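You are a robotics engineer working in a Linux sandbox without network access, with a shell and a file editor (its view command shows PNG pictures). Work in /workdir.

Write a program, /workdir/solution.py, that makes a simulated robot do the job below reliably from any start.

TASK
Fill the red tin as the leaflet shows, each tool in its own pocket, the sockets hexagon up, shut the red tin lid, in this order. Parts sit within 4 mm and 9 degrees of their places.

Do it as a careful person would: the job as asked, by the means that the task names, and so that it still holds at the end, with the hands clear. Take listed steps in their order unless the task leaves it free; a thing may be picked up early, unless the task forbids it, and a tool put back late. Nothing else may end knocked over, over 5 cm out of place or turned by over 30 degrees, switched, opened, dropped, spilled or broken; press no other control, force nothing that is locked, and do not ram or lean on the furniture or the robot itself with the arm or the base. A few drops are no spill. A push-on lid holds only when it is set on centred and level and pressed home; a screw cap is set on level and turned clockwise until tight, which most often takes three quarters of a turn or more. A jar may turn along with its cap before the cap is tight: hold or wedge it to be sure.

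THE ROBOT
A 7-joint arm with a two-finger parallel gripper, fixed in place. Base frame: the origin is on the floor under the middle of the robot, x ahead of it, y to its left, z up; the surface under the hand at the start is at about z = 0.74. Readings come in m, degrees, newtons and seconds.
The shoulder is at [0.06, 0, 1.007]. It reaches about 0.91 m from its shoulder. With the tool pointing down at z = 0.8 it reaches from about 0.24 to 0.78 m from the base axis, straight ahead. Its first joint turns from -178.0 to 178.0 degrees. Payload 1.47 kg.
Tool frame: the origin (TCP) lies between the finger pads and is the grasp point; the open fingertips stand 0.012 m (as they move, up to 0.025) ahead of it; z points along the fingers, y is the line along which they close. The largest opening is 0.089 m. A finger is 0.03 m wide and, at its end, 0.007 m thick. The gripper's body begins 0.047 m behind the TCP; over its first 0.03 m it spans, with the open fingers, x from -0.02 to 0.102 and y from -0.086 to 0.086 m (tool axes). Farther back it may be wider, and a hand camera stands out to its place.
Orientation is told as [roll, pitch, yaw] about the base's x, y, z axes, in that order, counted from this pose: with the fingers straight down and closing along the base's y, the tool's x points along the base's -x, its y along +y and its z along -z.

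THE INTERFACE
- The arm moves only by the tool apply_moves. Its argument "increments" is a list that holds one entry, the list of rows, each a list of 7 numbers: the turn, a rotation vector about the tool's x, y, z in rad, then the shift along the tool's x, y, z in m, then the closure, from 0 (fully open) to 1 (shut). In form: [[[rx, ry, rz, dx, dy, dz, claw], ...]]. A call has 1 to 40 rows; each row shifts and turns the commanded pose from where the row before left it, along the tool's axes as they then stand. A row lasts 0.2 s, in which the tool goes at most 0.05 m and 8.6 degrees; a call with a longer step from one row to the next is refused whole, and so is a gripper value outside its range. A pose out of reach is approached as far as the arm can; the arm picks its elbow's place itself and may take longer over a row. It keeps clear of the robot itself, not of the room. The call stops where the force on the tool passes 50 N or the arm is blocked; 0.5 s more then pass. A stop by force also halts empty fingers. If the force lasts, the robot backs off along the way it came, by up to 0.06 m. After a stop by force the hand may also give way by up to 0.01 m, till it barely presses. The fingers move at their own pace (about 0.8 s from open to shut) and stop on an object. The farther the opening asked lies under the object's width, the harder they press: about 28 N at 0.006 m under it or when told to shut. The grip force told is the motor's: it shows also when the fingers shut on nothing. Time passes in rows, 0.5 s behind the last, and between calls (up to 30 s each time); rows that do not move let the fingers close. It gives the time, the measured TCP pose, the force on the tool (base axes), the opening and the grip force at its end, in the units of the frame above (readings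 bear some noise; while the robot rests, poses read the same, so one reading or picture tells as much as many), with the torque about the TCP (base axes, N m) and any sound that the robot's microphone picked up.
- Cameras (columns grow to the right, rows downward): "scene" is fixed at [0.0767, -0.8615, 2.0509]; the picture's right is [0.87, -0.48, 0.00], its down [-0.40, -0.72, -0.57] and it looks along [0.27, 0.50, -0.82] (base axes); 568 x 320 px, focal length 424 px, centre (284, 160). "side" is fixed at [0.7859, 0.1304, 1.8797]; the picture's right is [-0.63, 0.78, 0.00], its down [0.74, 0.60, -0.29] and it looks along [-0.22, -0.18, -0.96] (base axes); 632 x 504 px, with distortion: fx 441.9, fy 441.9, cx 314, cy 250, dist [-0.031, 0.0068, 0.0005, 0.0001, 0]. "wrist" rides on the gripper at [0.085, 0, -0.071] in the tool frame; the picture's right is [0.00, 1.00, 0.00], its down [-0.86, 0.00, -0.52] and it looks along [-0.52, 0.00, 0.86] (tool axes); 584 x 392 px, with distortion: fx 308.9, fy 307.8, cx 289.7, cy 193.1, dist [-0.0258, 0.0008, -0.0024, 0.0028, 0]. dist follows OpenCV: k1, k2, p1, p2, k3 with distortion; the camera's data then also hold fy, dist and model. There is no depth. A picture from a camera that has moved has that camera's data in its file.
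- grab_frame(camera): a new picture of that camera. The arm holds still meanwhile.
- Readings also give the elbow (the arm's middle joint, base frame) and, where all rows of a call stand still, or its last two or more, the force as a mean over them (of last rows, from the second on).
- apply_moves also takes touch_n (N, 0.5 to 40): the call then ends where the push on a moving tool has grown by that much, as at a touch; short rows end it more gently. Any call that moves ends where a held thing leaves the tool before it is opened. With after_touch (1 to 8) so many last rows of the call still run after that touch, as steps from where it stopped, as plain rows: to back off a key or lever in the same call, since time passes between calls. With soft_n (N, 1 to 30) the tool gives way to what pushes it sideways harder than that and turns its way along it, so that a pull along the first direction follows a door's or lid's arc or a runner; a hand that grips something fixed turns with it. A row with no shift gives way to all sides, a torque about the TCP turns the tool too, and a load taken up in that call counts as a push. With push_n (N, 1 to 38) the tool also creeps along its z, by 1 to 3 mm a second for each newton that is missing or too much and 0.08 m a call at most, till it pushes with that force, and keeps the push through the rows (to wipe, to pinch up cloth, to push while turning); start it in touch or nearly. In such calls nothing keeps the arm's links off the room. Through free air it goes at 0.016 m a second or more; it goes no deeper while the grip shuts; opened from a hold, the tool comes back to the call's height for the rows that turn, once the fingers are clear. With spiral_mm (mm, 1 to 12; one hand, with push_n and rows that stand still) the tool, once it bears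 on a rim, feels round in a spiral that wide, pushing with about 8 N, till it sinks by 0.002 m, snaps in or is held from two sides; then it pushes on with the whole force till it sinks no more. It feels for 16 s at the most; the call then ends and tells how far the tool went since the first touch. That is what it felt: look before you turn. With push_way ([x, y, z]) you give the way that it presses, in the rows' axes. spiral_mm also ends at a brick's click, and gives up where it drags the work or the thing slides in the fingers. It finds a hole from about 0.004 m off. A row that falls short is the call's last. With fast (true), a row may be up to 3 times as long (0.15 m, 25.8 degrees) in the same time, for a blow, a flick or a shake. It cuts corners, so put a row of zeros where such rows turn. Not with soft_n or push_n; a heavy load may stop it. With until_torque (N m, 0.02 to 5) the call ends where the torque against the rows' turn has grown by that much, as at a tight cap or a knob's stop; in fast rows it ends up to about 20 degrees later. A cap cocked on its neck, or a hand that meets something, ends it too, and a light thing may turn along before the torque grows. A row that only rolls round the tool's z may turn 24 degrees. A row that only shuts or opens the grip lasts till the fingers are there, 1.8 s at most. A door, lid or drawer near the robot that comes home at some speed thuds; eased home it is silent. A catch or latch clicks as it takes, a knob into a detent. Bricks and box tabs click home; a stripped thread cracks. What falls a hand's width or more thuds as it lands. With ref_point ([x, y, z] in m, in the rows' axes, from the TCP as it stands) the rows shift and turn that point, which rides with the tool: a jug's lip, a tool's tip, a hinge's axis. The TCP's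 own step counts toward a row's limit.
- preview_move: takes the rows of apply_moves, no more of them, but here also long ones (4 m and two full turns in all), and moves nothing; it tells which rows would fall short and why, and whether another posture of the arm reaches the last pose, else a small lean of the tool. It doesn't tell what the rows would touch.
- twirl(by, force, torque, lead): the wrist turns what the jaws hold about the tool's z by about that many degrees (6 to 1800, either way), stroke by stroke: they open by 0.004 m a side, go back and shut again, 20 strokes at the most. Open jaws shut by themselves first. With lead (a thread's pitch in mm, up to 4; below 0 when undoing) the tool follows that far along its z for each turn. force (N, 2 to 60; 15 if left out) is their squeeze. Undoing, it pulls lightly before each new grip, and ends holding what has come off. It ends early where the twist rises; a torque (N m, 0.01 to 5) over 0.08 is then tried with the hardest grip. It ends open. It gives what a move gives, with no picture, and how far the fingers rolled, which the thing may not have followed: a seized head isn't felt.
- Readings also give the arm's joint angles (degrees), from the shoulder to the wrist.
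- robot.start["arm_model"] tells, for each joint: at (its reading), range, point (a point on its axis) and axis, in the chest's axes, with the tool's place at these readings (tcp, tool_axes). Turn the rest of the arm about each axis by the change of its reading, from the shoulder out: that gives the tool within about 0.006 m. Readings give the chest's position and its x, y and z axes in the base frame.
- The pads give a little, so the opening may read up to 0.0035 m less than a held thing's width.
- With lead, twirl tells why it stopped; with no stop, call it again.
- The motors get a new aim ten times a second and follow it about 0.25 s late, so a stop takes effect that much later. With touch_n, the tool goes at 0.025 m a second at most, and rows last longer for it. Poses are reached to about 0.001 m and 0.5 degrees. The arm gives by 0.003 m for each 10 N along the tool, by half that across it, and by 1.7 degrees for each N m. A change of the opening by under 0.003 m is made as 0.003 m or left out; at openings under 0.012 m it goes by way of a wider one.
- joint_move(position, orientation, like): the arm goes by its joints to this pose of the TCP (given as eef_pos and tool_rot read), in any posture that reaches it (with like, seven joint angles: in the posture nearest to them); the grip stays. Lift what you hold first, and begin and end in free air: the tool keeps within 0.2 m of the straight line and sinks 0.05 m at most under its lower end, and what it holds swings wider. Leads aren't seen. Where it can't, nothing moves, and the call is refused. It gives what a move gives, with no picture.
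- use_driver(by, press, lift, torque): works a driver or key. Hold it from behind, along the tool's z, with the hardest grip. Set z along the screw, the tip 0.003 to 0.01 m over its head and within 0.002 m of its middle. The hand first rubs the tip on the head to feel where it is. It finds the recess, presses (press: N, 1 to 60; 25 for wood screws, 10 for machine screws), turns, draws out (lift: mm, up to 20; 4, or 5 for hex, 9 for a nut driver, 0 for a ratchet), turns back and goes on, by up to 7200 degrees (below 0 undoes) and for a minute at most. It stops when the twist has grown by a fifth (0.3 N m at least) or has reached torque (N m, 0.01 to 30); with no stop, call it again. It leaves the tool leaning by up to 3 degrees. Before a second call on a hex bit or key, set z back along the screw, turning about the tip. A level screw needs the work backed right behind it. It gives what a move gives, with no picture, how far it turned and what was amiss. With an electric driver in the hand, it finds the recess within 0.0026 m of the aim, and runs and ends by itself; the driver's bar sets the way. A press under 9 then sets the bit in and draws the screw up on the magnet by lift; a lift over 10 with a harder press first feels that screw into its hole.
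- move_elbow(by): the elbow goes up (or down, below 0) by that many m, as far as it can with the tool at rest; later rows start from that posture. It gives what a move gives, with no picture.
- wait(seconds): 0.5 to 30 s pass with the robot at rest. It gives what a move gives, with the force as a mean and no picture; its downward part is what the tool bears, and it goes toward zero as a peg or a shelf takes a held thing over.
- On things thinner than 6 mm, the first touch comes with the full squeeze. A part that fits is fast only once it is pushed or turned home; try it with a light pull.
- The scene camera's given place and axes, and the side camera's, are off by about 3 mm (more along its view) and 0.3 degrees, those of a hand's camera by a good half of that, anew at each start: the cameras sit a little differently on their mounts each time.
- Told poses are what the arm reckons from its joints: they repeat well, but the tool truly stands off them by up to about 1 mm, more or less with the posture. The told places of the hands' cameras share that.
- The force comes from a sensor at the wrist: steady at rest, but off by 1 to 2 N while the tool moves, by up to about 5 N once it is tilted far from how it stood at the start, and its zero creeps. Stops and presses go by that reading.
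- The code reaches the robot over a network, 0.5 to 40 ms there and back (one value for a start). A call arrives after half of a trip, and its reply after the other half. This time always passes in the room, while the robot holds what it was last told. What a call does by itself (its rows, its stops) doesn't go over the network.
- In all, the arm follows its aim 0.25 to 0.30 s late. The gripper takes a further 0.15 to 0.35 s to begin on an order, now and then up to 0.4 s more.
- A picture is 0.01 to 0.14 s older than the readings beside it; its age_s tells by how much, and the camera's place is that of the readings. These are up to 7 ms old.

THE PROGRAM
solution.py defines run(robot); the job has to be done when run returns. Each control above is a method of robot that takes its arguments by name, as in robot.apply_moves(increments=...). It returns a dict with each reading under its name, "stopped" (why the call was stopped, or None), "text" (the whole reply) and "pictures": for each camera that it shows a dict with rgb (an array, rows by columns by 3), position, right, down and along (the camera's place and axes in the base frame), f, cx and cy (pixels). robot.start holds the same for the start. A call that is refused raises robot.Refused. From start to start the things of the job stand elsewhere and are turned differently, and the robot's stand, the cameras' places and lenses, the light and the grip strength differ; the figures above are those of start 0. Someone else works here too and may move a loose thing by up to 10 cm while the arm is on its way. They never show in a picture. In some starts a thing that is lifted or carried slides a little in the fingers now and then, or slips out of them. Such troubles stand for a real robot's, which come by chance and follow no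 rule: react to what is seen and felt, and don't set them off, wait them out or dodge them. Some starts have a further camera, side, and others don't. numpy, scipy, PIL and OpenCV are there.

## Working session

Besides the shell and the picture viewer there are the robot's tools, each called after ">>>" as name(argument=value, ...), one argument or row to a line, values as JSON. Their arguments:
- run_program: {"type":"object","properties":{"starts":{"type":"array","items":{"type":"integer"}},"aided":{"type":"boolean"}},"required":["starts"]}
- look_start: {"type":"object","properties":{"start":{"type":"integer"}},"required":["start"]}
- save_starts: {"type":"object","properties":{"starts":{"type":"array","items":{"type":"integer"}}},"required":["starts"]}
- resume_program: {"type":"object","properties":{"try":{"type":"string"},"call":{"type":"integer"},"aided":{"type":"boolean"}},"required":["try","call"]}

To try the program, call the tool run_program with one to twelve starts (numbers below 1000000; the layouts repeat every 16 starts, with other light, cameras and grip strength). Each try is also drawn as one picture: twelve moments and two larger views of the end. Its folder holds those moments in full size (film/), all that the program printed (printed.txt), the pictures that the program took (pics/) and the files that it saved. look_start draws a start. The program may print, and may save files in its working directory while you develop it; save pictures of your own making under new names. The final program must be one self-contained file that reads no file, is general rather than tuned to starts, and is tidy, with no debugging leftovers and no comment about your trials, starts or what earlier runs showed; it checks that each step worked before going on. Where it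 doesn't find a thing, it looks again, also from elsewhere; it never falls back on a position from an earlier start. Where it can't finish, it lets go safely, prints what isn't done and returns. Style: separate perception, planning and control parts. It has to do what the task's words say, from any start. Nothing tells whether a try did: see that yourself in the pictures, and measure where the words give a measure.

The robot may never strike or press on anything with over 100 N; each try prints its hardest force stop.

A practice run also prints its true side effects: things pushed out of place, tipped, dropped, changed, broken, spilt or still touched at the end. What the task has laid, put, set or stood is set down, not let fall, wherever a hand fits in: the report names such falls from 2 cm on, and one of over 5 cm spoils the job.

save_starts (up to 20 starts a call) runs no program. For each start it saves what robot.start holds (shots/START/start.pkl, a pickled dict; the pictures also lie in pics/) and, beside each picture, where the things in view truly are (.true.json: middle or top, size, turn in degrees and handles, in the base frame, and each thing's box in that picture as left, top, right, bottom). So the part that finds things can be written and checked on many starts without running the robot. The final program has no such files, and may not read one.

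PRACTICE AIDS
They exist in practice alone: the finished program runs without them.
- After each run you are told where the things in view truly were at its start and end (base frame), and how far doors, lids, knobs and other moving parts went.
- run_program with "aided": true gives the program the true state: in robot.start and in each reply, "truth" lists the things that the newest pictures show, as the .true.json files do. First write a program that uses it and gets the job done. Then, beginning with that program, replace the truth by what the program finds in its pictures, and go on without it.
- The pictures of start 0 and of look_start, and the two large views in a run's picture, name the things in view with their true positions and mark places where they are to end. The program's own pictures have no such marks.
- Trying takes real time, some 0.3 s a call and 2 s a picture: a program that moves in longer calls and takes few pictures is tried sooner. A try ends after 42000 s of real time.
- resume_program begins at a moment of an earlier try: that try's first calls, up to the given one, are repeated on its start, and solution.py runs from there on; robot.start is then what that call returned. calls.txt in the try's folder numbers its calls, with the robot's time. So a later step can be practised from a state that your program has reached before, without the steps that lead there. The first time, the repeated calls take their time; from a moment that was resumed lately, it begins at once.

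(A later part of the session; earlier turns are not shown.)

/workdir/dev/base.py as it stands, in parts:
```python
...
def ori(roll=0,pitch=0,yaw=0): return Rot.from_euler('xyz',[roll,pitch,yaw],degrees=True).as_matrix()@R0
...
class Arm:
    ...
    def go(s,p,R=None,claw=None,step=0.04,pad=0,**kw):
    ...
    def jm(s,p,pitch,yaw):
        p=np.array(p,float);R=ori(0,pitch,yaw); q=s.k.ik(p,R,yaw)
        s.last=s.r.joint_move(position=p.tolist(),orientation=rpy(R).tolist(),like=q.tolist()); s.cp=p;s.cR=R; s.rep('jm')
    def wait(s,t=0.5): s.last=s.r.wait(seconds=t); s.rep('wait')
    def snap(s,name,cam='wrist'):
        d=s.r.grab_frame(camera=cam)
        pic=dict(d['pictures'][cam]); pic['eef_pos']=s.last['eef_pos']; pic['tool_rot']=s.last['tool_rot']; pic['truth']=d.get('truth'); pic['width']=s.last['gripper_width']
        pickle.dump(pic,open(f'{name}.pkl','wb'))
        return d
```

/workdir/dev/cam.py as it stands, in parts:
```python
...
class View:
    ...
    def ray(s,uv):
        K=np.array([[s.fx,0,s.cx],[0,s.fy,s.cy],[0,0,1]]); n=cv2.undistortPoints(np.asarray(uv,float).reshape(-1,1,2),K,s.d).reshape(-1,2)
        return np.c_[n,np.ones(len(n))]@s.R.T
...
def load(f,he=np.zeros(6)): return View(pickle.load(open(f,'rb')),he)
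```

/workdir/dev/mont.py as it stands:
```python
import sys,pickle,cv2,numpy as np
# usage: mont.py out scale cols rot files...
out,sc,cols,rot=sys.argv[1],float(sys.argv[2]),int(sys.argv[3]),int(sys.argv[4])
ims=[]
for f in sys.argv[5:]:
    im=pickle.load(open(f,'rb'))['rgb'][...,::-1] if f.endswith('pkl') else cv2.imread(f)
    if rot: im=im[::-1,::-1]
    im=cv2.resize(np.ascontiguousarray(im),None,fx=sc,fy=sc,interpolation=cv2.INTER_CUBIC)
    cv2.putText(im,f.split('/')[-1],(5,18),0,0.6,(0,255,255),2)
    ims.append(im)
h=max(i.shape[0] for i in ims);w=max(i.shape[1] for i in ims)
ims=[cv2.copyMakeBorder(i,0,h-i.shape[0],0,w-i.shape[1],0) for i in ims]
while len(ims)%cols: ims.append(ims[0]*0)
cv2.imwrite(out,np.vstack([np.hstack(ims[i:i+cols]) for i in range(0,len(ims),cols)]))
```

>>> run_program(
  starts=[0],
  aided=true,
)

```text
start 0: the program ran to its end; ended at 120 s after 101 calls; force stops 2, the hardest at 55 N; side effects: none; picture: runs/005_start0/film.png
truly, at the start (base frame, m): twenty-two millimetre chrome socket middle [0.747, 0.106, 0.767], turned -126.0 degrees; nineteen millimetre chrome socket middle [0.411, -0.107, 0.755], turned -107.0 degrees; seventeen millimetre chrome socket middle [0.51, -0.003, 0.767], turned -30.0 degrees; fifteen millimetre chrome socket middle [0.628, -0.056, 0.767], turned 8.0 degrees; fourteen millimetre chrome socket middle [0.452, 0.172, 0.755], turned -54.0 degrees; thirteen millimetre chrome socket middle [0.519, 0.152, 0.749], turned -180.0 degrees; twelve millimetre chrome socket middle [0.659, 0.023, 0.767], turned -32.0 degrees; eleven millimetre chrome socket middle [0.726, -0.052, 0.767], turned -166.0 degrees; ten millimetre chrome socket middle [0.474, 0.043, 0.767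], turned -7.0 degrees; red cross bit middle [0.692, -0.017, 0.769], turned -90.0 degrees; yellow hex bit middle [0.692, 0.103, 0.769], turned -90.0 degrees; green star bit middle [0.692, 0.013, 0.769], turned -90.0 degrees; blue flat bit middle [0.692, -0.047, 0.769], turned -90.0 degrees; orange square bit middle [0.692, 0.043, 0.769], turned -90.0 degrees; white triangle bit middle [0.692, 0.073, 0.769], turned -90.0 degrees; large knurled ratchet middle [0.581, -0.432, 0.771], turned 0.0 degrees
truly, at the end (base frame, m): twenty-two millimetre chrome socket middle [0.747, 0.106, 0.767], turned -126.0 degrees; nineteen millimetre chrome socket middle [0.411, -0.107, 0.755], turned -107.0 degrees; seventeen millimetre chrome socket middle [0.51, -0.003, 0.767], turned -30.0 degrees; fifteen millimetre chrome socket middle [0.628, -0.056, 0.767], turned 8.0 degrees; fourteen millimetre chrome socket middle [0.452, 0.172, 0.755], turned -54.0 degrees; thirteen millimetre chrome socket middle [0.519, 0.152, 0.749], turned -180.0 degrees; twelve millimetre chrome socket middle [0.659, 0.023, 0.767], turned -32.0 degrees; eleven millimetre chrome socket middle [0.726, -0.052, 0.767], turned -166.0 degrees; ten millimetre chrome socket middle [0.474, 0.043, 0.767], turned -7.0 degrees; red cross bit middle [0.692, -0.017, 0.769], turned -90.0 degrees; green star bit middle [0.692, 0.013, 0.769], turned -90.0 degrees; blue flat bit middle [0.692, -0.047, 0.769], turned -90.0 degrees; orange square bit middle [0.692, 0.043, 0.769], turned -90.0 degrees; white triangle bit middle [0.692, 0.073, 0.769], turned -90.0 degrees; large knurled ratchet middle [0.569, -0.189, 0.775], turned -91.0 degrees; small knurled ratchet middle [0.534, -0.168, 0.776], turned 89.0 degrees
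truly, parts that move: red tin lid turns from 0 (shut) to 130 (open) degrees: 130 at the start, 130 to 130 on the way, 130 at the end
p [0.7582, -0.2774, 0.9151] None F [8.8, 4.3, 11.2] w 0.0 22.3 t 107.2 q [-25, 61, 5, 36, 0, 73, -23] 
TRUTH []
go err [5.6 3.2 9.3] [-0.1 -1.1  0.2] p [0.7398, -0.2788, 0.9287] None F [15.2, 6.3, 18.4] w 0.0 21.5 t 108.6 q [-27, 50, 6, 52, 0, 66, -24] 
go err [ 3.8  3.3 13. ] [-0.1 -0.9  0.2] p [0.7178, -0.2787, 0.9424] stopped in row 4: the arm was blocked; the commanded pose is now the measured one F [1.1, -0.6, 1.2] w 0.0 22.1 t 110.4 q [-28, 42, 6, 64, 1, 61, -25] {'stops so far': 1, 'stopped in row 4': 'the arm was blocked; the commanded pose is now the measured one'}
TRUTH []
go err [ 6.   3.5 14.1] [-0.2 -1.2  0.3] p [0.6986, -0.2785, 0.9507] None F [6.0, 2.7, 14.2] w 0.0 21.9 t 111.8 q [-30, 36, 7, 73, 2, 57, -27] {'stops so far': 1}
go err [ 4.3  3.8 16.9] [-0.3 -1.1  0.3] p [0.6747, -0.2782, 0.9576] None F [7.5, 7.3, 31.1] w 0.0 22.3 t 113.2 q [-32, 30, 7, 82, 4, 53, -29] {'stops so far': 1}
TRUTH []
go err [ 7.9  3.3 18.8] [-0.4 -0.8  0.1] p [0.6558, -0.2787, 0.9605] stopped in row 4: the force on the tool passed its limit at 53 N (the readings are from after the stop); the commanded pose is now the measured one F [-0.1, -0.3, 2.9] w 0.0 22.4 t 114.7 q [-33, 26, 7, 88, 5, 50, -31] {'stops so far': '2, the hardest at 53 N', 'stopped in row 4': 'the force on the tool passed its limit at 53 N (the readings are from after the stop); the commanded pose is now the measured one'}
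TRUTH []
go err [ 4.9  3.6 21.1] [-0.3 -1.3  0.4] p [0.6303, -0.2784, 0.9607] None F [-1.3, 6.4, 26.7] w 0.0 21.8 t 116.2 q [-35, 21, 8, 97, 7, 46, -34] {'stops so far': '2, the hardest at 53 N'}
TRUTH []
go err [10.3  3.7 24.8] [-0.3 -0.4  0. ] p [0.6137, -0.2783, 0.9591] stopped in row 5: the force on the tool passed its limit at 55 N (the readings are from after the stop); the commanded pose is now the measured one F [-1.9, 0.5, 4.2] w 0.0 22.0 t 117.8 q [-36, 18, 8, 102, 8, 44, -35] {'stops so far': '3, the hardest at 55 N', 'stopped in row 5': 'the force on the tool passed its limit at 55 N (the readings are from after the stop); the commanded pose is now the measured one'}
TRUTH []
go err [-0.5 -0.4 -1.5] [-0.1 -0.1  0.1] p [0.6432, -0.2787, 1.0076] None F [-0.4, -0.8, 0.3] w 0.0 22.7 t 118.8 q [-34, 21, 7, 89, 6, 53, -32] {'stops so far': '3, the hardest at 55 N'}
TRUTH []
go err [-0.9 -1.  -2.6] [-0.1 -0.1  0.1] p [0.5491, -0.233, 0.9974] None F [-1.2, -0.6, 0.3] w 0.0853 0.1 t 119.9 q [-37, -2, 8, 122, 19, 39, -42] {'stops so far': '3, the hardest at 55 N'}
TRUTH []
```

```bash
cd /workdir; cat > dev/log.sh <<'E'
sed "s/the force on the tool changed by as much as was asked; the commanded pose now lies on the row's line, as far along as the tool got//g; s/{'stopped.*//; s/{'mean force': /mf/; s/ q \[[^]]*\]//" $1/printed.txt | cut -c1-${2:-170}
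E
R=$(ls -d runs/* | tail -1); sh dev/log.sh $R | grep -v "^go.*None F \[-\?0\.., -\?0\.., -\?0\..\]"; python3 dev/mont.py view/a.png 0.8 4 0 $R/big_[0234].pkl $R/small_[0234].pkl $R/long_[0234].pkl $R/sh?.pkl $R/lid[01].pkl
```

```text
jm err [ 0.2 -0.5  0.1] [-0.3 -0.1 -0. ] p [0.5002, -0.3005, 1.0501] None F [-0.1, 0.0, 0.0] w 0.0888 0.1 t 4.5 
go err [0.  0.2 0.2] [-0.   0.2  0.1] p [0.5605, -0.4318, 0.8602] None F [-0.1, 0.0, -2.5] w 0.0149 28.0 t 15.0 
wait err [ 0.1  0.1 -0.1] [-0.1  0.2  0.1] p [0.5606, -0.4319, 0.8599] None F [-0.1, -0.1, -2.4] w 0.0149 27.6 t 16.0 mf[-0.09, -0.12, -2.45]}
[0.0, 0.05, 0.0]
TRUTH [('large knurle', [0.581, -0.432, 0.847], 0.0, 0, [0.833, 0.862], None)]
go err [ 1.  -0.5 -0.1] [-0.1  0.2  0.1] p [0.501, -0.3005, 0.8599] None F [0.1, 0.1, -2.4] w 0.0149 27.8 t 18.2 
go err [-0.5  0.2 -0.8] [ 0.1 -0.3  0.1] p [0.4995, -0.2998, 0.8592] None F [-0.2, -0.3, -2.4] w 0.0149 27.9 t 21.0 
go err [ 0.2 -0.7 -0.4] [0.2 0.2 0. ] p [0.5002, -0.3007, 0.8596] None F [0.0, -0.1, -2.3] w 0.0149 27.7 t 23.8 
go err [ 0.  -0.4 -0.2] [-0.  -0.1  0. ] p [0.5692, -0.1695, 0.8098] None F [-0.6, -0.5, -2.2] w 0.0149 28.2 t 25.1 
go err [-0.2  0.1  0. ] [ 0.1 -0.1 -0. ] p [0.569, -0.169, 0.81] None F [-0.1, -0.2, -2.4] w 0.0149 27.9 t 25.9 mf[-0.14, -0.14, -2.26]}
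[0.1, -0.02, 0.01]
TRUTH [('large knurle', [0.569, -0.189, 0.798], -90.0, 0, [0.784, 0.812], None)]
go err [0.5 0.5 9.9] [ 0.1 -0.1 -0. ] p [0.5697, -0.1687, 0.7879] stopped in row 9:  F [-0.2, 0.0, -1.8] w 0.0149 27.7 t 28.1 
wait err [ 0.3 -0.2  0.1] [0. 0. 0.] p [0.57, -0.1689, 0.788] None F [-0.2, 0.1, -2.1] w 0.0149 27.9 t 29.1 mf[-0.12, -0.05, -2.23]}
TIP 0.763 [0.05, -0.02, 0.02]
go err [ 0.1 -0.5  0.4] [0. 0. 0.] p [0.5698, -0.1692, 0.7883] None F [-1.6, -0.8, 0.7] w 0.0208 0.1 t 30.6 mf[-1.38, -0.22, -0.1]}
TRUTH [('large knurle', [0.57, -0.189, 0.775], -90.0, 0, [0.761, 0.789], None)]
go err [-0.8 -0.3 -1.3] [ 0.   0.2 -0.3] p [0.5467, -0.4843, 0.8587] None F [-0.4, 0.3, -1.2] w 0.0119 27.6 t 43.8 
wait err [-0.4 -0.2 -1.4] [ 0.   0.1 -0.3] p [0.5471, -0.4842, 0.8586] None F [-0.1, 0.0, -0.9] w 0.0119 27.6 t 44.8 mf[-0.13, 0.02, -1.08]}
[-0.03, 0.01, 0.01]
TRUTH [('small knurle', [0.569, -0.484, 0.846], 0.0, 0, [0.833, 0.859], None)]
[-0.01, 0.0, 0.0]
TRUTH [('small knurle', [0.535, -0.168, 0.797], 90.0, 0, [0.784, 0.81], None)]
go err [ 0.  -0.9 10.1] [-0.2  0.2 -0.2] p [0.5353, -0.191, 0.7881] stopped in row 8:  F [-0.1, -0.1, 0.2] w 0.0119 28.1 t 56.0 
wait err [0.1 0.1 0. ] [0. 0. 0.] p [0.5354, -0.1909, 0.7881] None F [0.1, 0.2, -0.1] w 0.0119 28.0 t 57.0 mf[-0.03, -0.04, 0.22]}
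TIP 0.7631 [-0.07, 0.0, 0.01]
TRUTH [('small knurle', [0.535, -0.168, 0.776], 90.0, 0, [0.763, 0.789], None)]
go err [ 0.3  0.1 -0.5] [0.1 0.2 0.3] p [0.4273, -0.4659, 0.8595] None F [-0.2, -0.3, -1.0] w 0.0108 28.1 t 74.1 
wait err [ 0.4 -0.1 -0.8] [0.1 0.1 0.3] p [0.4274, -0.4661, 0.8592] None F [0.1, -0.3, -1.2] w 0.0108 28.0 t 75.1 mf[0.11, -0.19, -1.17]}
[0.03, 0.0, 0.01]
TRUTH [('long chrome ', [0.427, -0.467, 0.839], -89.0, 9, [0.828, 0.851], None)]
go err [-0.2 -0.3  0.4] [0.1 0.1 0.3] p [0.4998, -0.3003, 0.8604] None F [0.1, -0.1, -1.0] w 0.0108 28.2 t 78.2 
go err [-0.5 -0.3  0.7] [0.  0.  0.1] p [0.5029, -0.1724, 0.8107] None F [0.2, -0.4, -1.4] w 0.0108 27.9 t 79.6 
go err [-0.2 -0.3  0.7] [0.1 0.  0.2] p [0.5032, -0.1725, 0.8107] None F [0.0, -0.2, -1.1] w 0.0108 27.7 t 80.3 mf[0.07, -0.19, -1.11]}
[0.02, 0.0, 0.01]
TRUTH [('long chrome ', [0.503, -0.173, 0.791], -90.0, 9, [0.779, 0.802], None)]
go err [-0.1 -0.3 17.5] [0.1 0.  0.1] p [0.5033, -0.1725, 0.7955] stopped in row 6:  F [0.2, -0.1, -1.0] w 0.0108 27.6 t 82.2 
wait err [-0.2  0.1 -0.5] [-0.   0.   0.1] p [0.5031, -0.1724, 0.795] None F [-0.1, -0.1, -1.2] w 0.0108 27.9 t 83.2 mf[0.12, -0.09, -1.05]}
TIP 0.77 [0.01, -0.03, 0.01]
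TRUTH [('long chrome ', [0.503, -0.173, 0.769], -90.0, 11, [0.759, 0.779], None)]
go err [-0.2 -0.3 -0.9] [ 0.  -0.2  0.1] p [0.6198, -0.2803, 0.9991] None F [-0.5, -1.0, 0.7] w 0.0888 0.1 t 96.2 
go err [-4.9  5.  18. ] [ 0.  -0.5  0.1] p [0.7585, -0.277, 0.9153] None F [0.8, 0.8, 4.6] w 0.0 22.1 t 106.3 {'out of reach, approached as far as the arm can': 'row 6 (r
go err [5.4 4.6 8.5] [ 0.1 -1.   0.2] p [0.7582, -0.2774, 0.9151] None F [8.8, 4.3, 11.2] w 0.0 22.3 t 107.2 
TRUTH []
go err [5.6 3.2 9.3] [-0.1 -1.1  0.2] p [0.7398, -0.2788, 0.9287] None F [15.2, 6.3, 18.4] w 0.0 21.5 t 108.6 
go err [ 3.8  3.3 13. ] [-0.1 -0.9  0.2] p [0.7178, -0.2787, 0.9424] stopped in row 4: the arm was blocked; the commanded pose is now the measured one F [1.1, -0.6, 1.2] 
TRUTH []
go err [ 6.   3.5 14.1] [-0.2 -1.2  0.3] p [0.6986, -0.2785, 0.9507] None F [6.0, 2.7, 14.2] w 0.0 21.9 t 111.8 {'stops so far': 1}
go err [ 4.3  3.8 16.9] [-0.3 -1.1  0.3] p [0.6747, -0.2782, 0.9576] None F [7.5, 7.3, 31.1] w 0.0 22.3 t 113.2 {'stops so far': 1}
TRUTH []
go err [ 7.9  3.3 18.8] [-0.4 -0.8  0.1] p [0.6558, -0.2787, 0.9605] stopped in row 4: the force on the tool passed its limit at 53 N (the readings are from after the sto
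TRUTH []
go err [ 4.9  3.6 21.1] [-0.3 -1.3  0.4] p [0.6303, -0.2784, 0.9607] None F [-1.3, 6.4, 26.7] w 0.0 21.8 t 116.2 {'stops so far': '2, the hardest at 53 N'}
TRUTH []
go err [10.3  3.7 24.8] [-0.3 -0.4  0. ] p [0.6137, -0.2783, 0.9591] stopped in row 5: the force on the tool passed its limit at 55 N (the readings are from after the sto
TRUTH []
TRUTH []
go err [-0.9 -1.  -2.6] [-0.1 -0.1  0.1] p [0.5491, -0.233, 0.9974] None F [-1.2, -0.6, 0.3] w 0.0853 0.1 t 119.9 {'stops so far': '3, the hardest at 55 N'}
TRUTH []
```

View /workdir/view/a.png

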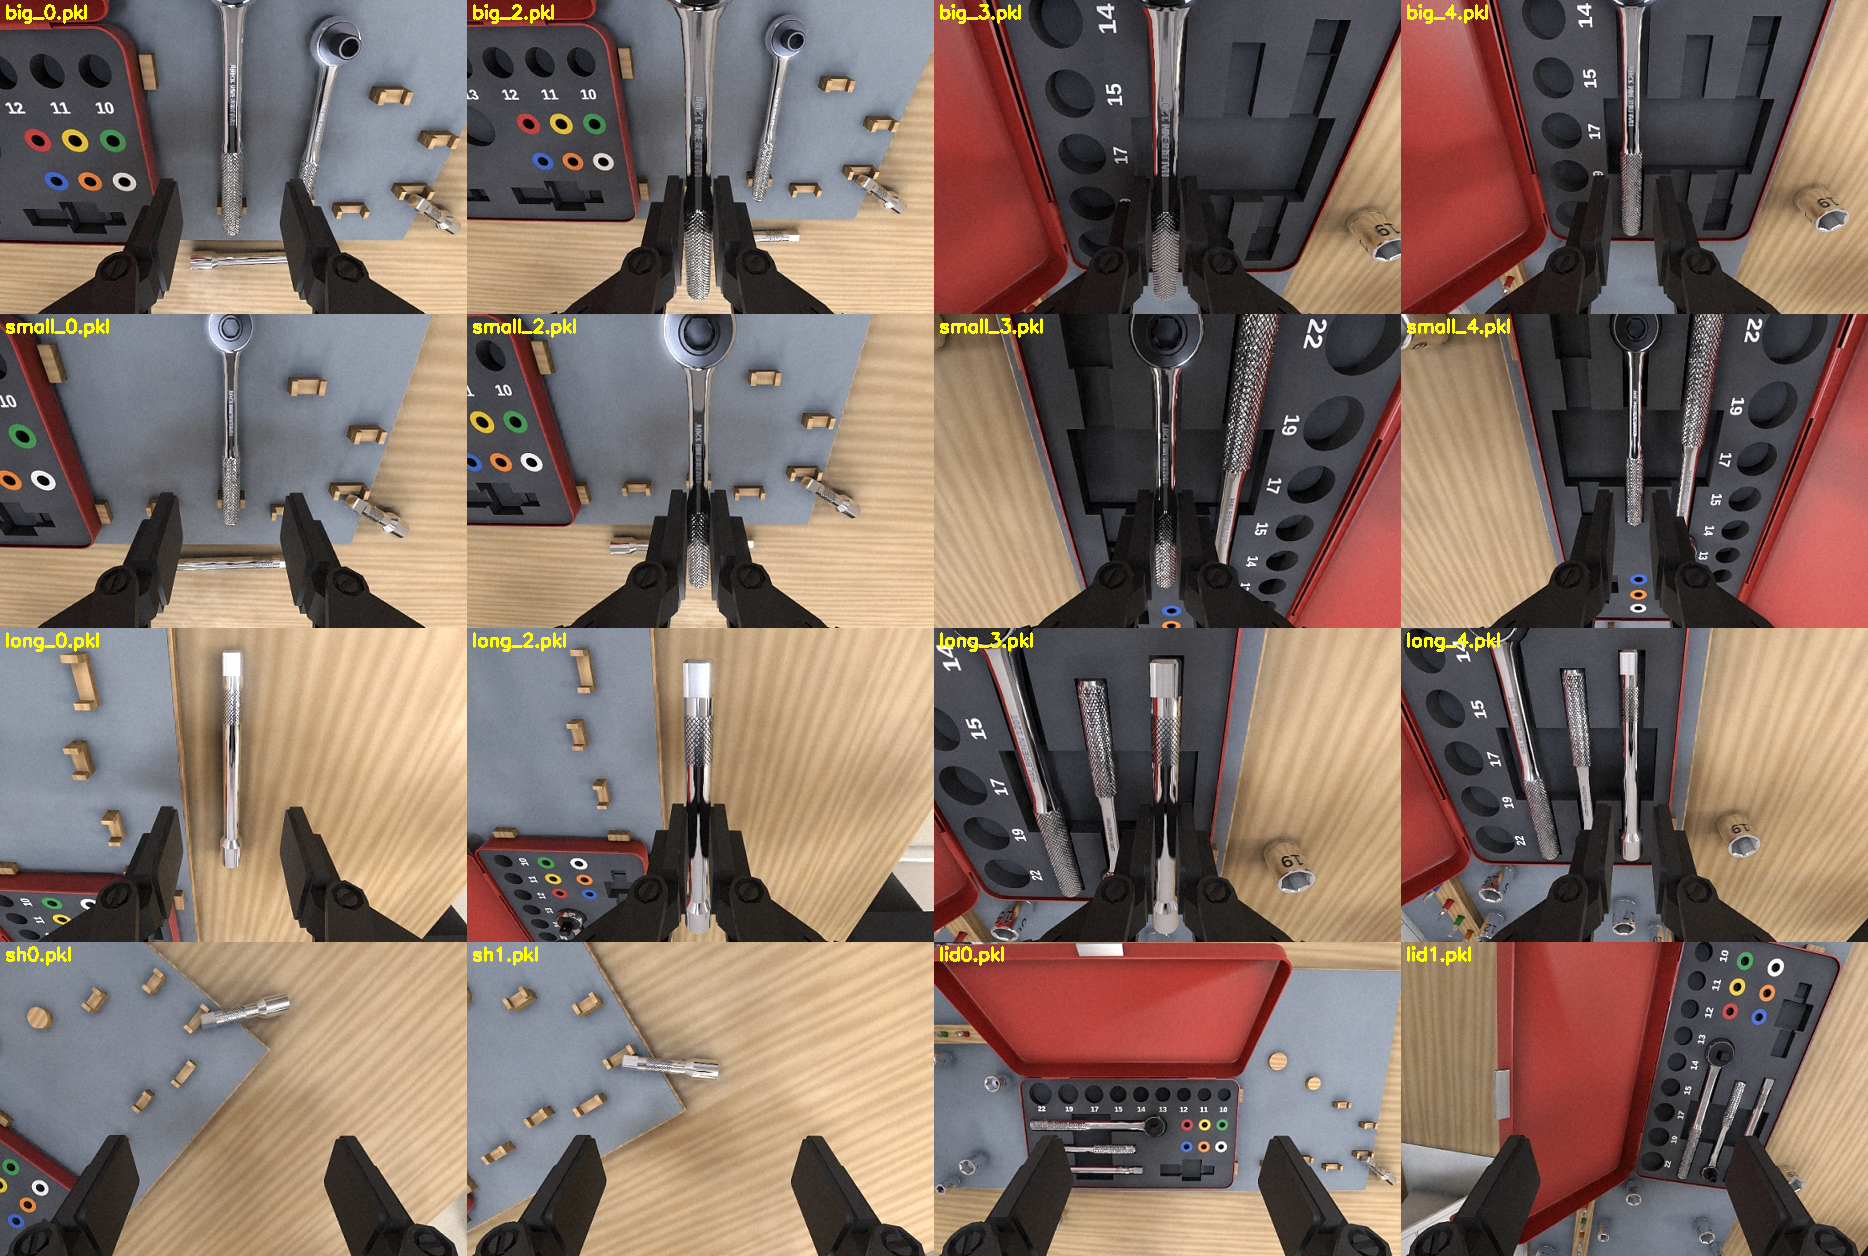

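```bash
cd /workdir; python3 - <<'E'
import pickle,cv2,numpy as np
def crop(f,x0,y0,w,h,s):
    im=pickle.load(open(f,'rb'))['rgb'][y0:y0+h,x0:x0+w,::-1]
    im=cv2.resize(im.copy(),None,fx=s,fy=s,interpolation=cv2.INTER_CUBIC)
    for x in range(0,w,20): cv2.putText(im,str(x0+x),(x*s,10),0,0.35,(0,255,255)); cv2.line(im,(x*s+s//2,0),(x*s+s//2,16),(0,255,255))
    for y in range(20,h,20): cv2.putText(im,str(y0+y),(0,y*s),0,0.35,(0,255,255)); cv2.line(im,(0,y*s+s//2),(16,y*s+s//2),(0,255,255))
    return im
a=crop('runs/005_start0/lid0.pkl',160,0,320,100,5); b=crop('runs/005_start0/lid1.pkl',80,130,100,120,5); c=crop('runs/002_start0/l0.pkl',0,140,220,120,5)
cv2.imwrite('view/a.png',np.vstack([a,np.hstack([b,c])]))
E
```

```text
(no output)
```

View /workdir/view/a.png

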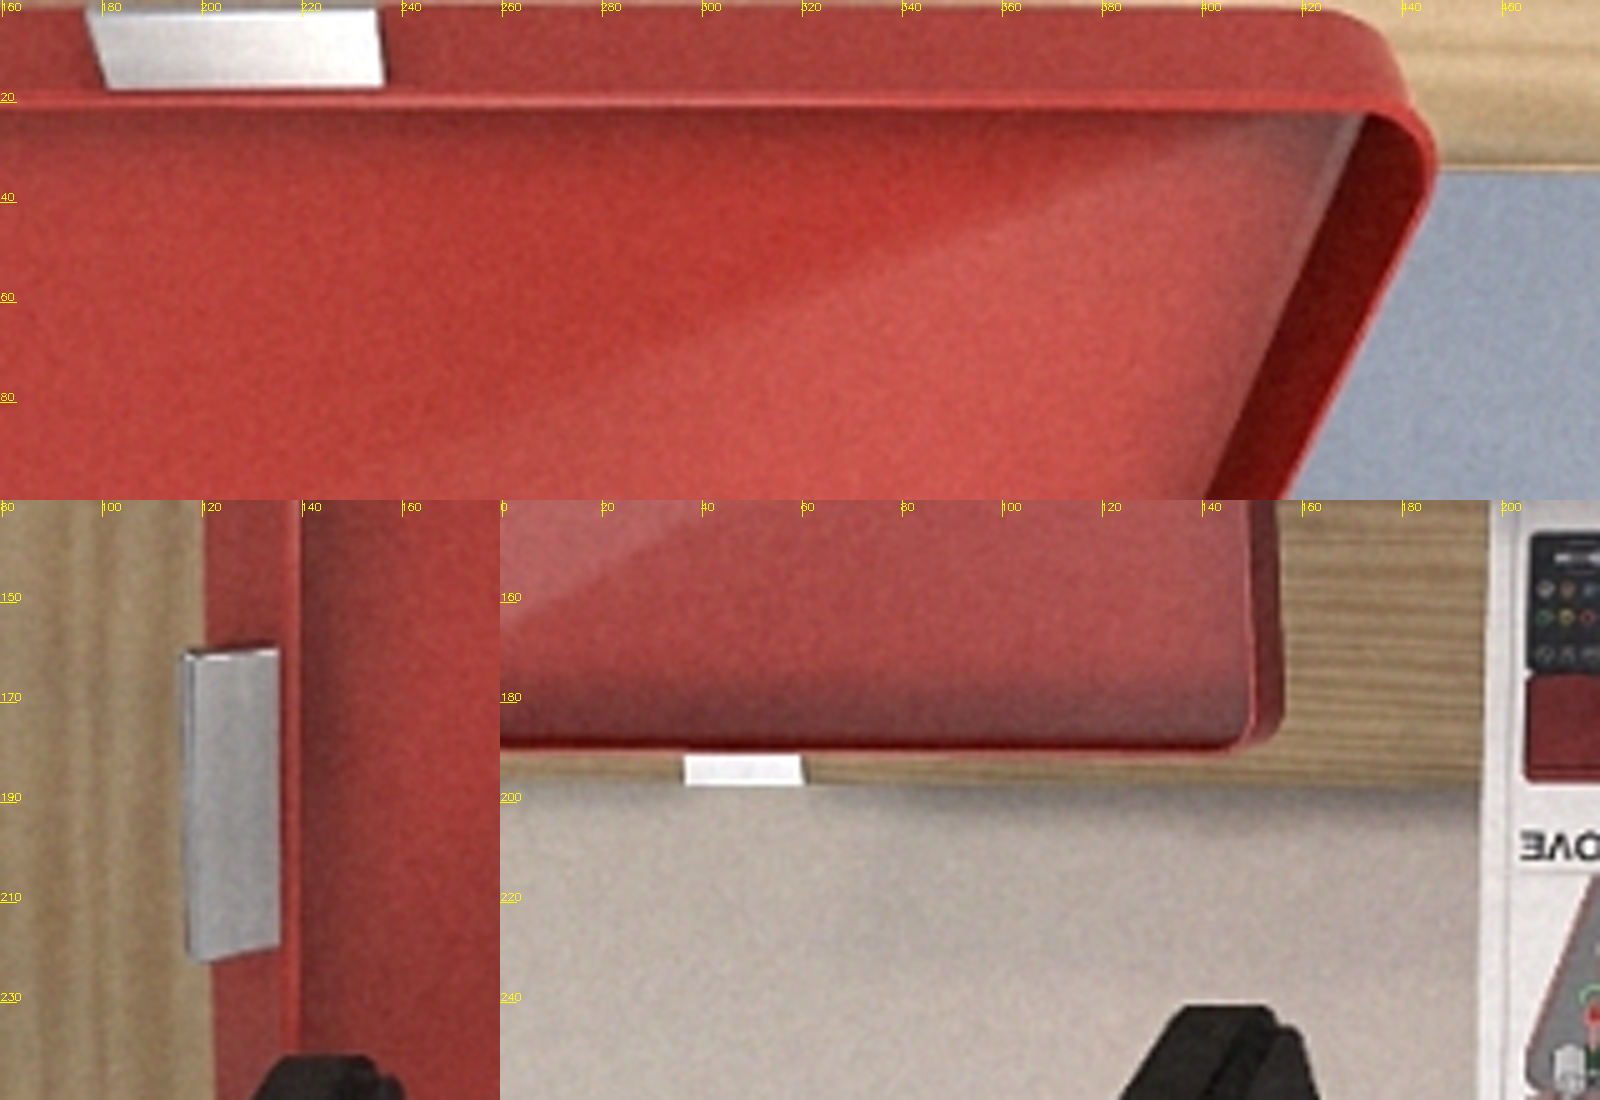

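```bash
cd /workdir; python3 - <<'E'
import sys; sys.path.insert(0,'/workdir/dev')
from cam import *
he=np.load('/workdir/dev/he0.npy')
A_=load('runs/005_start0/lid0.pkl',he);B=load('runs/005_start0/lid1.pkl',he);C=load('runs/002_start0/l0.pkl',he)
H=np.array([0.636,-0.232,0.772]); t=np.radians(130); er=np.array([-np.cos(t),0,np.sin(t)]); eh=np.array([np.sin(t),0,np.cos(t)])
def tri(obs,line=False):
    A=0;b=0
    for V,u,v in obs:
        r=V.ray([[u,v]])[0]
        if line: r[1]=0
        r/=np.linalg.norm(r); M=np.eye(3)-np.outer(r,r); A=A+M;b=b+M@V.p
    p=np.linalg.solve(A,b)-H
    return np.round([p@er,p@eh,p[1]],4)
print('tab tip -y',tri([(A_,234.5,1.5),(B,117,160.5),(C,36,196)]))
print('tab tip +y',tri([(A_,177,1.5),(B,118,222),(C,60,196)]))
print('tab root -y',tri([(A_,236,16.5),(B,135,159.5)]))
print('rim',tri([(A_,300,19),(B,137,140),(C,100,190)],True))
print('back edge',tri([(A_,300,0.5),(B,120,140)],True))
for V,u,v in ((A_,300,0.5),(B,120,140)):
    r=V.ray([[u,v]])[0]; s=(0.161-(V.p-H)@er)/(r@er); print((V.p+s*r-H)@eh)
E
cat dev/base.py > solution.py; cat >> solution.py <<'E'
def run(robot):
    a=Arm(robot)
    def tr(t,key): print('TRUTH',[(x['name'][:12],x.get('now')) for x in t if key in x['name']])
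    a.jm([0.6,-0.232,1.05],25,180)
    H=np.array([0.636,-0.232,0.772])
    def pt(deg,r,h):
        t=np.radians(deg); return H+r*np.array([-np.cos(t),0,np.sin(t)])+h*np.array([np.sin(t),0,np.cos(t)])
    def pose(deg,pitch,back=0):
        R=ori(0,pitch,180)
        # the pads' corner on the camera's far side holds the tab
        return pt(deg,0.1675+back,0.005)-R@[-0.0105,0,0.021],R
    a.go(*pose(130,15,0.04),claw=0.5); a.snap('a0'); a.go(*pose(130,15),step=0.01,touch_n=3); a.snap('a1')
    a.go(a.cp,claw=1); tr(a.snap('a2')['truth'],'lid')
    for deg in (125,120,110,100,90,80,70):
        a.go(*pose(deg,15),step=0.008,soft_n=5); print(a.last['wrist_torque'])
    tr(a.snap('a3')['truth'],'lid')
    a.go(a.cp,claw=0.5); a.wait(2); tr(a.snap('a4')['truth'],'lid'); a.go(a.cp+[0,0,0.06]);  tr(a.snap('a5')['truth'],'lid')
E
```

```text
tab tip -y [ 0.1701  0.0022 -0.0168]
tab tip +y [0.1698 0.0033 0.0167]
tab root -y [ 0.1602  0.0048 -0.0157]
rim [0.1606 0.0017 0.0722]
back edge [ 0.1603  0.022  -0.0578]
0.02064747349064023
0.020231821702361576
```

>>> run_program(
  starts=[0],
  aided=true,
)

```text
start 0: the program ran to its end; ended at 24 s after 20 calls; force stops 0; side effects: none; picture: runs/006_start0/film.png
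truly, at the start (base frame, m): twenty-two millimetre chrome socket middle [0.747, 0.106, 0.767], turned -126.0 degrees; nineteen millimetre chrome socket middle [0.411, -0.107, 0.755], turned -107.0 degrees; seventeen millimetre chrome socket middle [0.51, -0.003, 0.767], turned -30.0 degrees; fifteen millimetre chrome socket middle [0.628, -0.056, 0.767], turned 8.0 degrees; fourteen millimetre chrome socket middle [0.452, 0.172, 0.755], turned -54.0 degrees; thirteen millimetre chrome socket middle [0.519, 0.152, 0.749], turned -180.0 degrees; twelve millimetre chrome socket middle [0.659, 0.023, 0.767], turned -32.0 degrees; eleven millimetre chrome socket middle [0.726, -0.052, 0.767], turned -166.0 degrees; ten millimetre chrome socket middle [0.474, 0.043, 0.767], turned -7.0 degrees; red cross bit middle [0.692, -0.017, 0.769], turned -90.0 degrees; yellow hex bit middle [0.692, 0.103, 0.769], turned -90.0 degrees; green star bit middle [0.692, 0.013, 0.769], turned -90.0 degrees; blue flat bit middle [0.692, -0.047, 0.769], turned -90.0 degrees; orange square bit middle [0.692, 0.043, 0.769], turned -90.0 degrees; white triangle bit middle [0.692, 0.073, 0.769], turned -90.0 degrees; large knurled ratchet middle [0.581, -0.432, 0.771], turned 0.0 degrees
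truly, at the end (base frame, m): twenty-two millimetre chrome socket middle [0.747, 0.106, 0.767], turned -126.0 degrees; nineteen millimetre chrome socket middle [0.411, -0.107, 0.755], turned -107.0 degrees; seventeen millimetre chrome socket middle [0.51, -0.003, 0.767], turned -30.0 degrees; fifteen millimetre chrome socket middle [0.628, -0.056, 0.767], turned 8.0 degrees; fourteen millimetre chrome socket middle [0.452, 0.172, 0.755], turned -54.0 degrees; thirteen millimetre chrome socket middle [0.519, 0.152, 0.749], turned -180.0 degrees; twelve millimetre chrome socket middle [0.659, 0.023, 0.767], turned -32.0 degrees; eleven millimetre chrome socket middle [0.726, -0.052, 0.767], turned -166.0 degrees; ten millimetre chrome socket middle [0.474, 0.043, 0.767], turned -7.0 degrees; red cross bit middle [0.692, -0.017, 0.769], turned -90.0 degrees; green star bit middle [0.692, 0.013, 0.769], turned -90.0 degrees; blue flat bit middle [0.692, -0.047, 0.769], turned -90.0 degrees; orange square bit middle [0.692, 0.043, 0.769], turned -90.0 degrees; white triangle bit middle [0.692, 0.073, 0.769], turned -90.0 degrees; large knurled ratchet middle [0.581, -0.432, 0.771], turned 0.0 degrees; small knurled ratchet middle [0.569, -0.484, 0.772], turned 0.0 degrees
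truly, parts that move: red tin lid turns from 0 (shut) to 130 (open) degrees: 130 at the start, 70.5 to 130 on the way, 70.5 at the end
jm err [-0.1  0.3  0.2] [-0.2 -0.   0. ] p [0.5999, -0.2317, 1.0502] None F [-0.5, -0.7, 0.3] w 0.0888 0.1 t 4.5 q [-34, 4, 8, 106, 14, 47, -34] 
go err [-0.1  0.1  3. ] [-0.1 -0.   0.2] p [0.7778, -0.2319, 0.9537] None F [0.0, -0.7, 1.5] w 0.044 0.0 t 6.3 q [-21, 56, 6, 40, 0, 70, -19] 
go err [-0.3 -0.4 -0.2] [-0.   0.1  0.2] p [0.7519, -0.2324, 0.9199] None F [-0.2, -0.4, 0.4] w 0.044 0.1 t 8.4 q [-24, 46, 6, 62, 1, 58, -20] 
go err [-0.1  0.1 -0. ] [-0.   0.1  0.1] p [0.7521, -0.2319, 0.9201] None F [-0.2, 0.0, 0.2] w 0.034 27.8 t 10.2 q [-24, 46, 6, 62, 1, 58, -20] {'mean force': [-0.28, -0.27, 0.34]}
TRUTH [('red tin lid', 130.0)]
go err [-0.1 -0.1 -0.3] [ 0.  -0.2  0.2] p [0.7408, -0.2321, 0.929] None F [1.6, -0.8, -1.0] w 0.034 27.5 t 11.1 q [-24, 42, 6, 67, 1, 56, -21] 
[0.02, -0.18, 0.07]
go err [ 0.6  0.  -0.6] [-0.1 -0.1  0.2] p [0.7294, -0.232, 0.937] None F [1.3, -0.4, -0.4] w 0.034 27.5 t 12.1 q [-25, 39, 6, 71, 2, 56, -21] 
[0.02, -0.19, 0.09]
go err [-0.4 -0.1 -0.4] [-0.1 -0.1  0.2] p [0.7023, -0.2321, 0.9503] None F [1.5, -1.2, -0.7] w 0.034 27.6 t 13.4 q [-26, 33, 6, 79, 2, 54, -22] 
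[0.09, -0.18, 0.09]
go err [ 0.1 -0.1 -1.1] [ 0.  -0.1  0.2] p [0.6748, -0.2321, 0.958] None F [1.0, -0.4, -1.6] w 0.034 28.2 t 14.8 q [-28, 27, 7, 87, 3, 52, -24] 
[0.05, -0.2, 0.04]
go err [ 0.2  0.  -1.5] [ 0.  -0.1  0.2] p [0.6459, -0.232, 0.961] None F [0.8, 0.0, -2.3] w 0.034 27.9 t 16.1 q [-29, 21, 7, 95, 4, 50, -26] 
[0.05, -0.13, 0.03]
go err [-0.5  0.  -1.9] [ 0.  -0.1  0.2] p [0.616, -0.232, 0.9589] None F [1.5, 0.2, -4.2] w 0.034 27.7 t 17.5 q [-30, 16, 6, 102, 6, 48, -28] 
[-0.04, -0.23, 0.02]
go err [ 1.4 -0.6 -0.4] [-0.1 -0.8  0.2] p [0.5895, -0.2326, 0.9537] None F [3.6, 0.1, -3.7] w 0.034 27.1 t 18.8 q [-32, 12, 6, 110, 8, 45, -31] 
[0.04, -0.5, 0.05]
TRUTH []
go err [ 1.4 -0.7 -0.4] [-0.1 -0.9  0.2] p [0.5895, -0.2327, 0.9537] None F [-0.4, -0.6, 0.3] w 0.0448 0.1 t 20.4 q [-32, 12, 6, 110, 8, 45, -31] {'mean force': [-0.43, -0.18, 0.01]}
wait err [ 1.4 -0.6 -0.4] [-0.1 -0.9  0.2] p [0.5895, -0.2326, 0.9537] None F [-0.3, -0.5, 0.3] w 0.0448 0.0 t 22.9 q [-32, 12, 6, 110, 8, 45, -31] {'mean force': [-0.34, -0.52, 0.31]}
TRUTH []
go err [-1.2 -0.7 -0.5] [-0.2 -0.   0.2] p [0.5869, -0.2327, 1.0136] None F [-0.1, -0.6, -0.1] w 0.0448 0.1 t 23.9 q [-31, 9, 6, 103, 7, 55, -29] 
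TRUTH []
```

```bash
cd /workdir; R=$(ls -d runs/* | tail -1); sh dev/log.sh $R 220; python3 dev/mont.py view/a.png 0.9 3 0 $R/a?.pkl
```

```text
jm err [-0.1  0.3  0.2] [-0.2 -0.   0. ] p [0.5999, -0.2317, 1.0502] None F [-0.5, -0.7, 0.3] w 0.0888 0.1 t 4.5 
go err [-0.1  0.1  3. ] [-0.1 -0.   0.2] p [0.7778, -0.2319, 0.9537] None F [0.0, -0.7, 1.5] w 0.044 0.0 t 6.3 
go err [-0.3 -0.4 -0.2] [-0.   0.1  0.2] p [0.7519, -0.2324, 0.9199] None F [-0.2, -0.4, 0.4] w 0.044 0.1 t 8.4 
go err [-0.1  0.1 -0. ] [-0.   0.1  0.1] p [0.7521, -0.2319, 0.9201] None F [-0.2, 0.0, 0.2] w 0.034 27.8 t 10.2 mf[-0.28, -0.27, 0.34]}
TRUTH [('red tin lid', 130.0)]
go err [-0.1 -0.1 -0.3] [ 0.  -0.2  0.2] p [0.7408, -0.2321, 0.929] None F [1.6, -0.8, -1.0] w 0.034 27.5 t 11.1 
[0.02, -0.18, 0.07]
go err [ 0.6  0.  -0.6] [-0.1 -0.1  0.2] p [0.7294, -0.232, 0.937] None F [1.3, -0.4, -0.4] w 0.034 27.5 t 12.1 
[0.02, -0.19, 0.09]
go err [-0.4 -0.1 -0.4] [-0.1 -0.1  0.2] p [0.7023, -0.2321, 0.9503] None F [1.5, -1.2, -0.7] w 0.034 27.6 t 13.4 
[0.09, -0.18, 0.09]
go err [ 0.1 -0.1 -1.1] [ 0.  -0.1  0.2] p [0.6748, -0.2321, 0.958] None F [1.0, -0.4, -1.6] w 0.034 28.2 t 14.8 
[0.05, -0.2, 0.04]
go err [ 0.2  0.  -1.5] [ 0.  -0.1  0.2] p [0.6459, -0.232, 0.961] None F [0.8, 0.0, -2.3] w 0.034 27.9 t 16.1 
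[0.05, -0.13, 0.03]
go err [-0.5  0.  -1.9] [ 0.  -0.1  0.2] p [0.616, -0.232, 0.9589] None F [1.5, 0.2, -4.2] w 0.034 27.7 t 17.5 
[-0.04, -0.23, 0.02]
go err [ 1.4 -0.6 -0.4] [-0.1 -0.8  0.2] p [0.5895, -0.2326, 0.9537] None F [3.6, 0.1, -3.7] w 0.034 27.1 t 18.8 
[0.04, -0.5, 0.05]
TRUTH []
go err [ 1.4 -0.7 -0.4] [-0.1 -0.9  0.2] p [0.5895, -0.2327, 0.9537] None F [-0.4, -0.6, 0.3] w 0.0448 0.1 t 20.4 mf[-0.43, -0.18, 0.01]}
wait err [ 1.4 -0.6 -0.4] [-0.1 -0.9  0.2] p [0.5895, -0.2326, 0.9537] None F [-0.3, -0.5, 0.3] w 0.0448 0.0 t 22.9 mf[-0.34, -0.52, 0.31]}
TRUTH []
go err [-1.2 -0.7 -0.5] [-0.2 -0.   0.2] p [0.5869, -0.2327, 1.0136] None F [-0.1, -0.6, -0.1] w 0.0448 0.1 t 23.9 
TRUTH []
```

View /workdir/view/a.png

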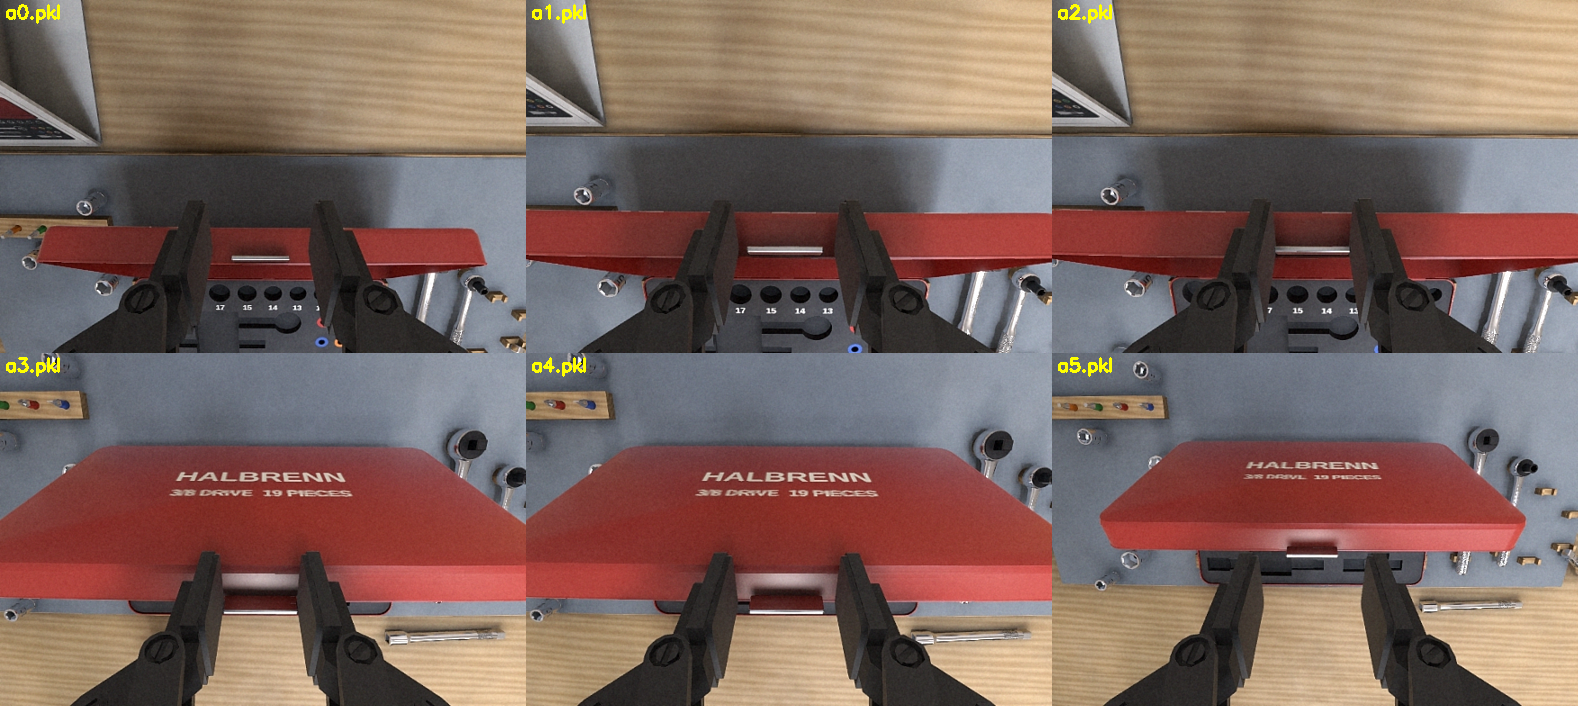

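```bash
cd /workdir; tail -3 runs/006_start0/calls.txt; cat dev/base.py > solution.py; cat >> solution.py <<'E'
def run(robot):
    print(list(robot.start))
    a=Arm(robot)
    def tr(t,key): print('TRUTH',[(x['name'][:12],x.get('now')) for x in t if key in x['name']])
    H=np.array([0.636,-0.232,0.772])
    def pt(deg,r,h):
        t=np.radians(deg); return H+r*np.array([-np.cos(t),0,np.sin(t)])+h*np.array([np.sin(t),0,np.cos(t)])
    R=ori(0,0,180)
    def pose(deg,gap=0): return pt(deg,0.14,0.021+gap)-R@[-0.0145,0,0.025],R
    a.go(pose(70,0.01)[0]+[0,0,0.06],R,claw=1); a.go(*pose(70,0.01),step=0.02)
    for deg in (70,65,60,50,40,30,20,10,5):
        a.go(*pose(deg),step=0.008); print(deg,a.last['text'][:80] if 'sound' in a.last['text'] else '')
        if deg in (40,20,10): tr(a.snap(f'a{deg}')['truth'],'lid')
    a.go(a.cp+[0,0,0.02]); tr(a.snap('a4')['truth'],'lid')
    a.go(*pose(0,-0.006),step=0.003,touch_n=5); print(a.last['text']); a.wait()
    a.go(*pose(0,-0.010),step=0.002,touch_n=15); print(a.last['text']); a.wait()
    a.go(a.cp+[0,0,0.05]); a.go([0.42,-0.232,0.86],ori(0,0,20),claw=0); tr(a.snap('a5')['truth'],'lid')
E
```

```text
18 22.9 s grab_frame
19 23.9 s apply_moves
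20 23.9 s grab_frame
```

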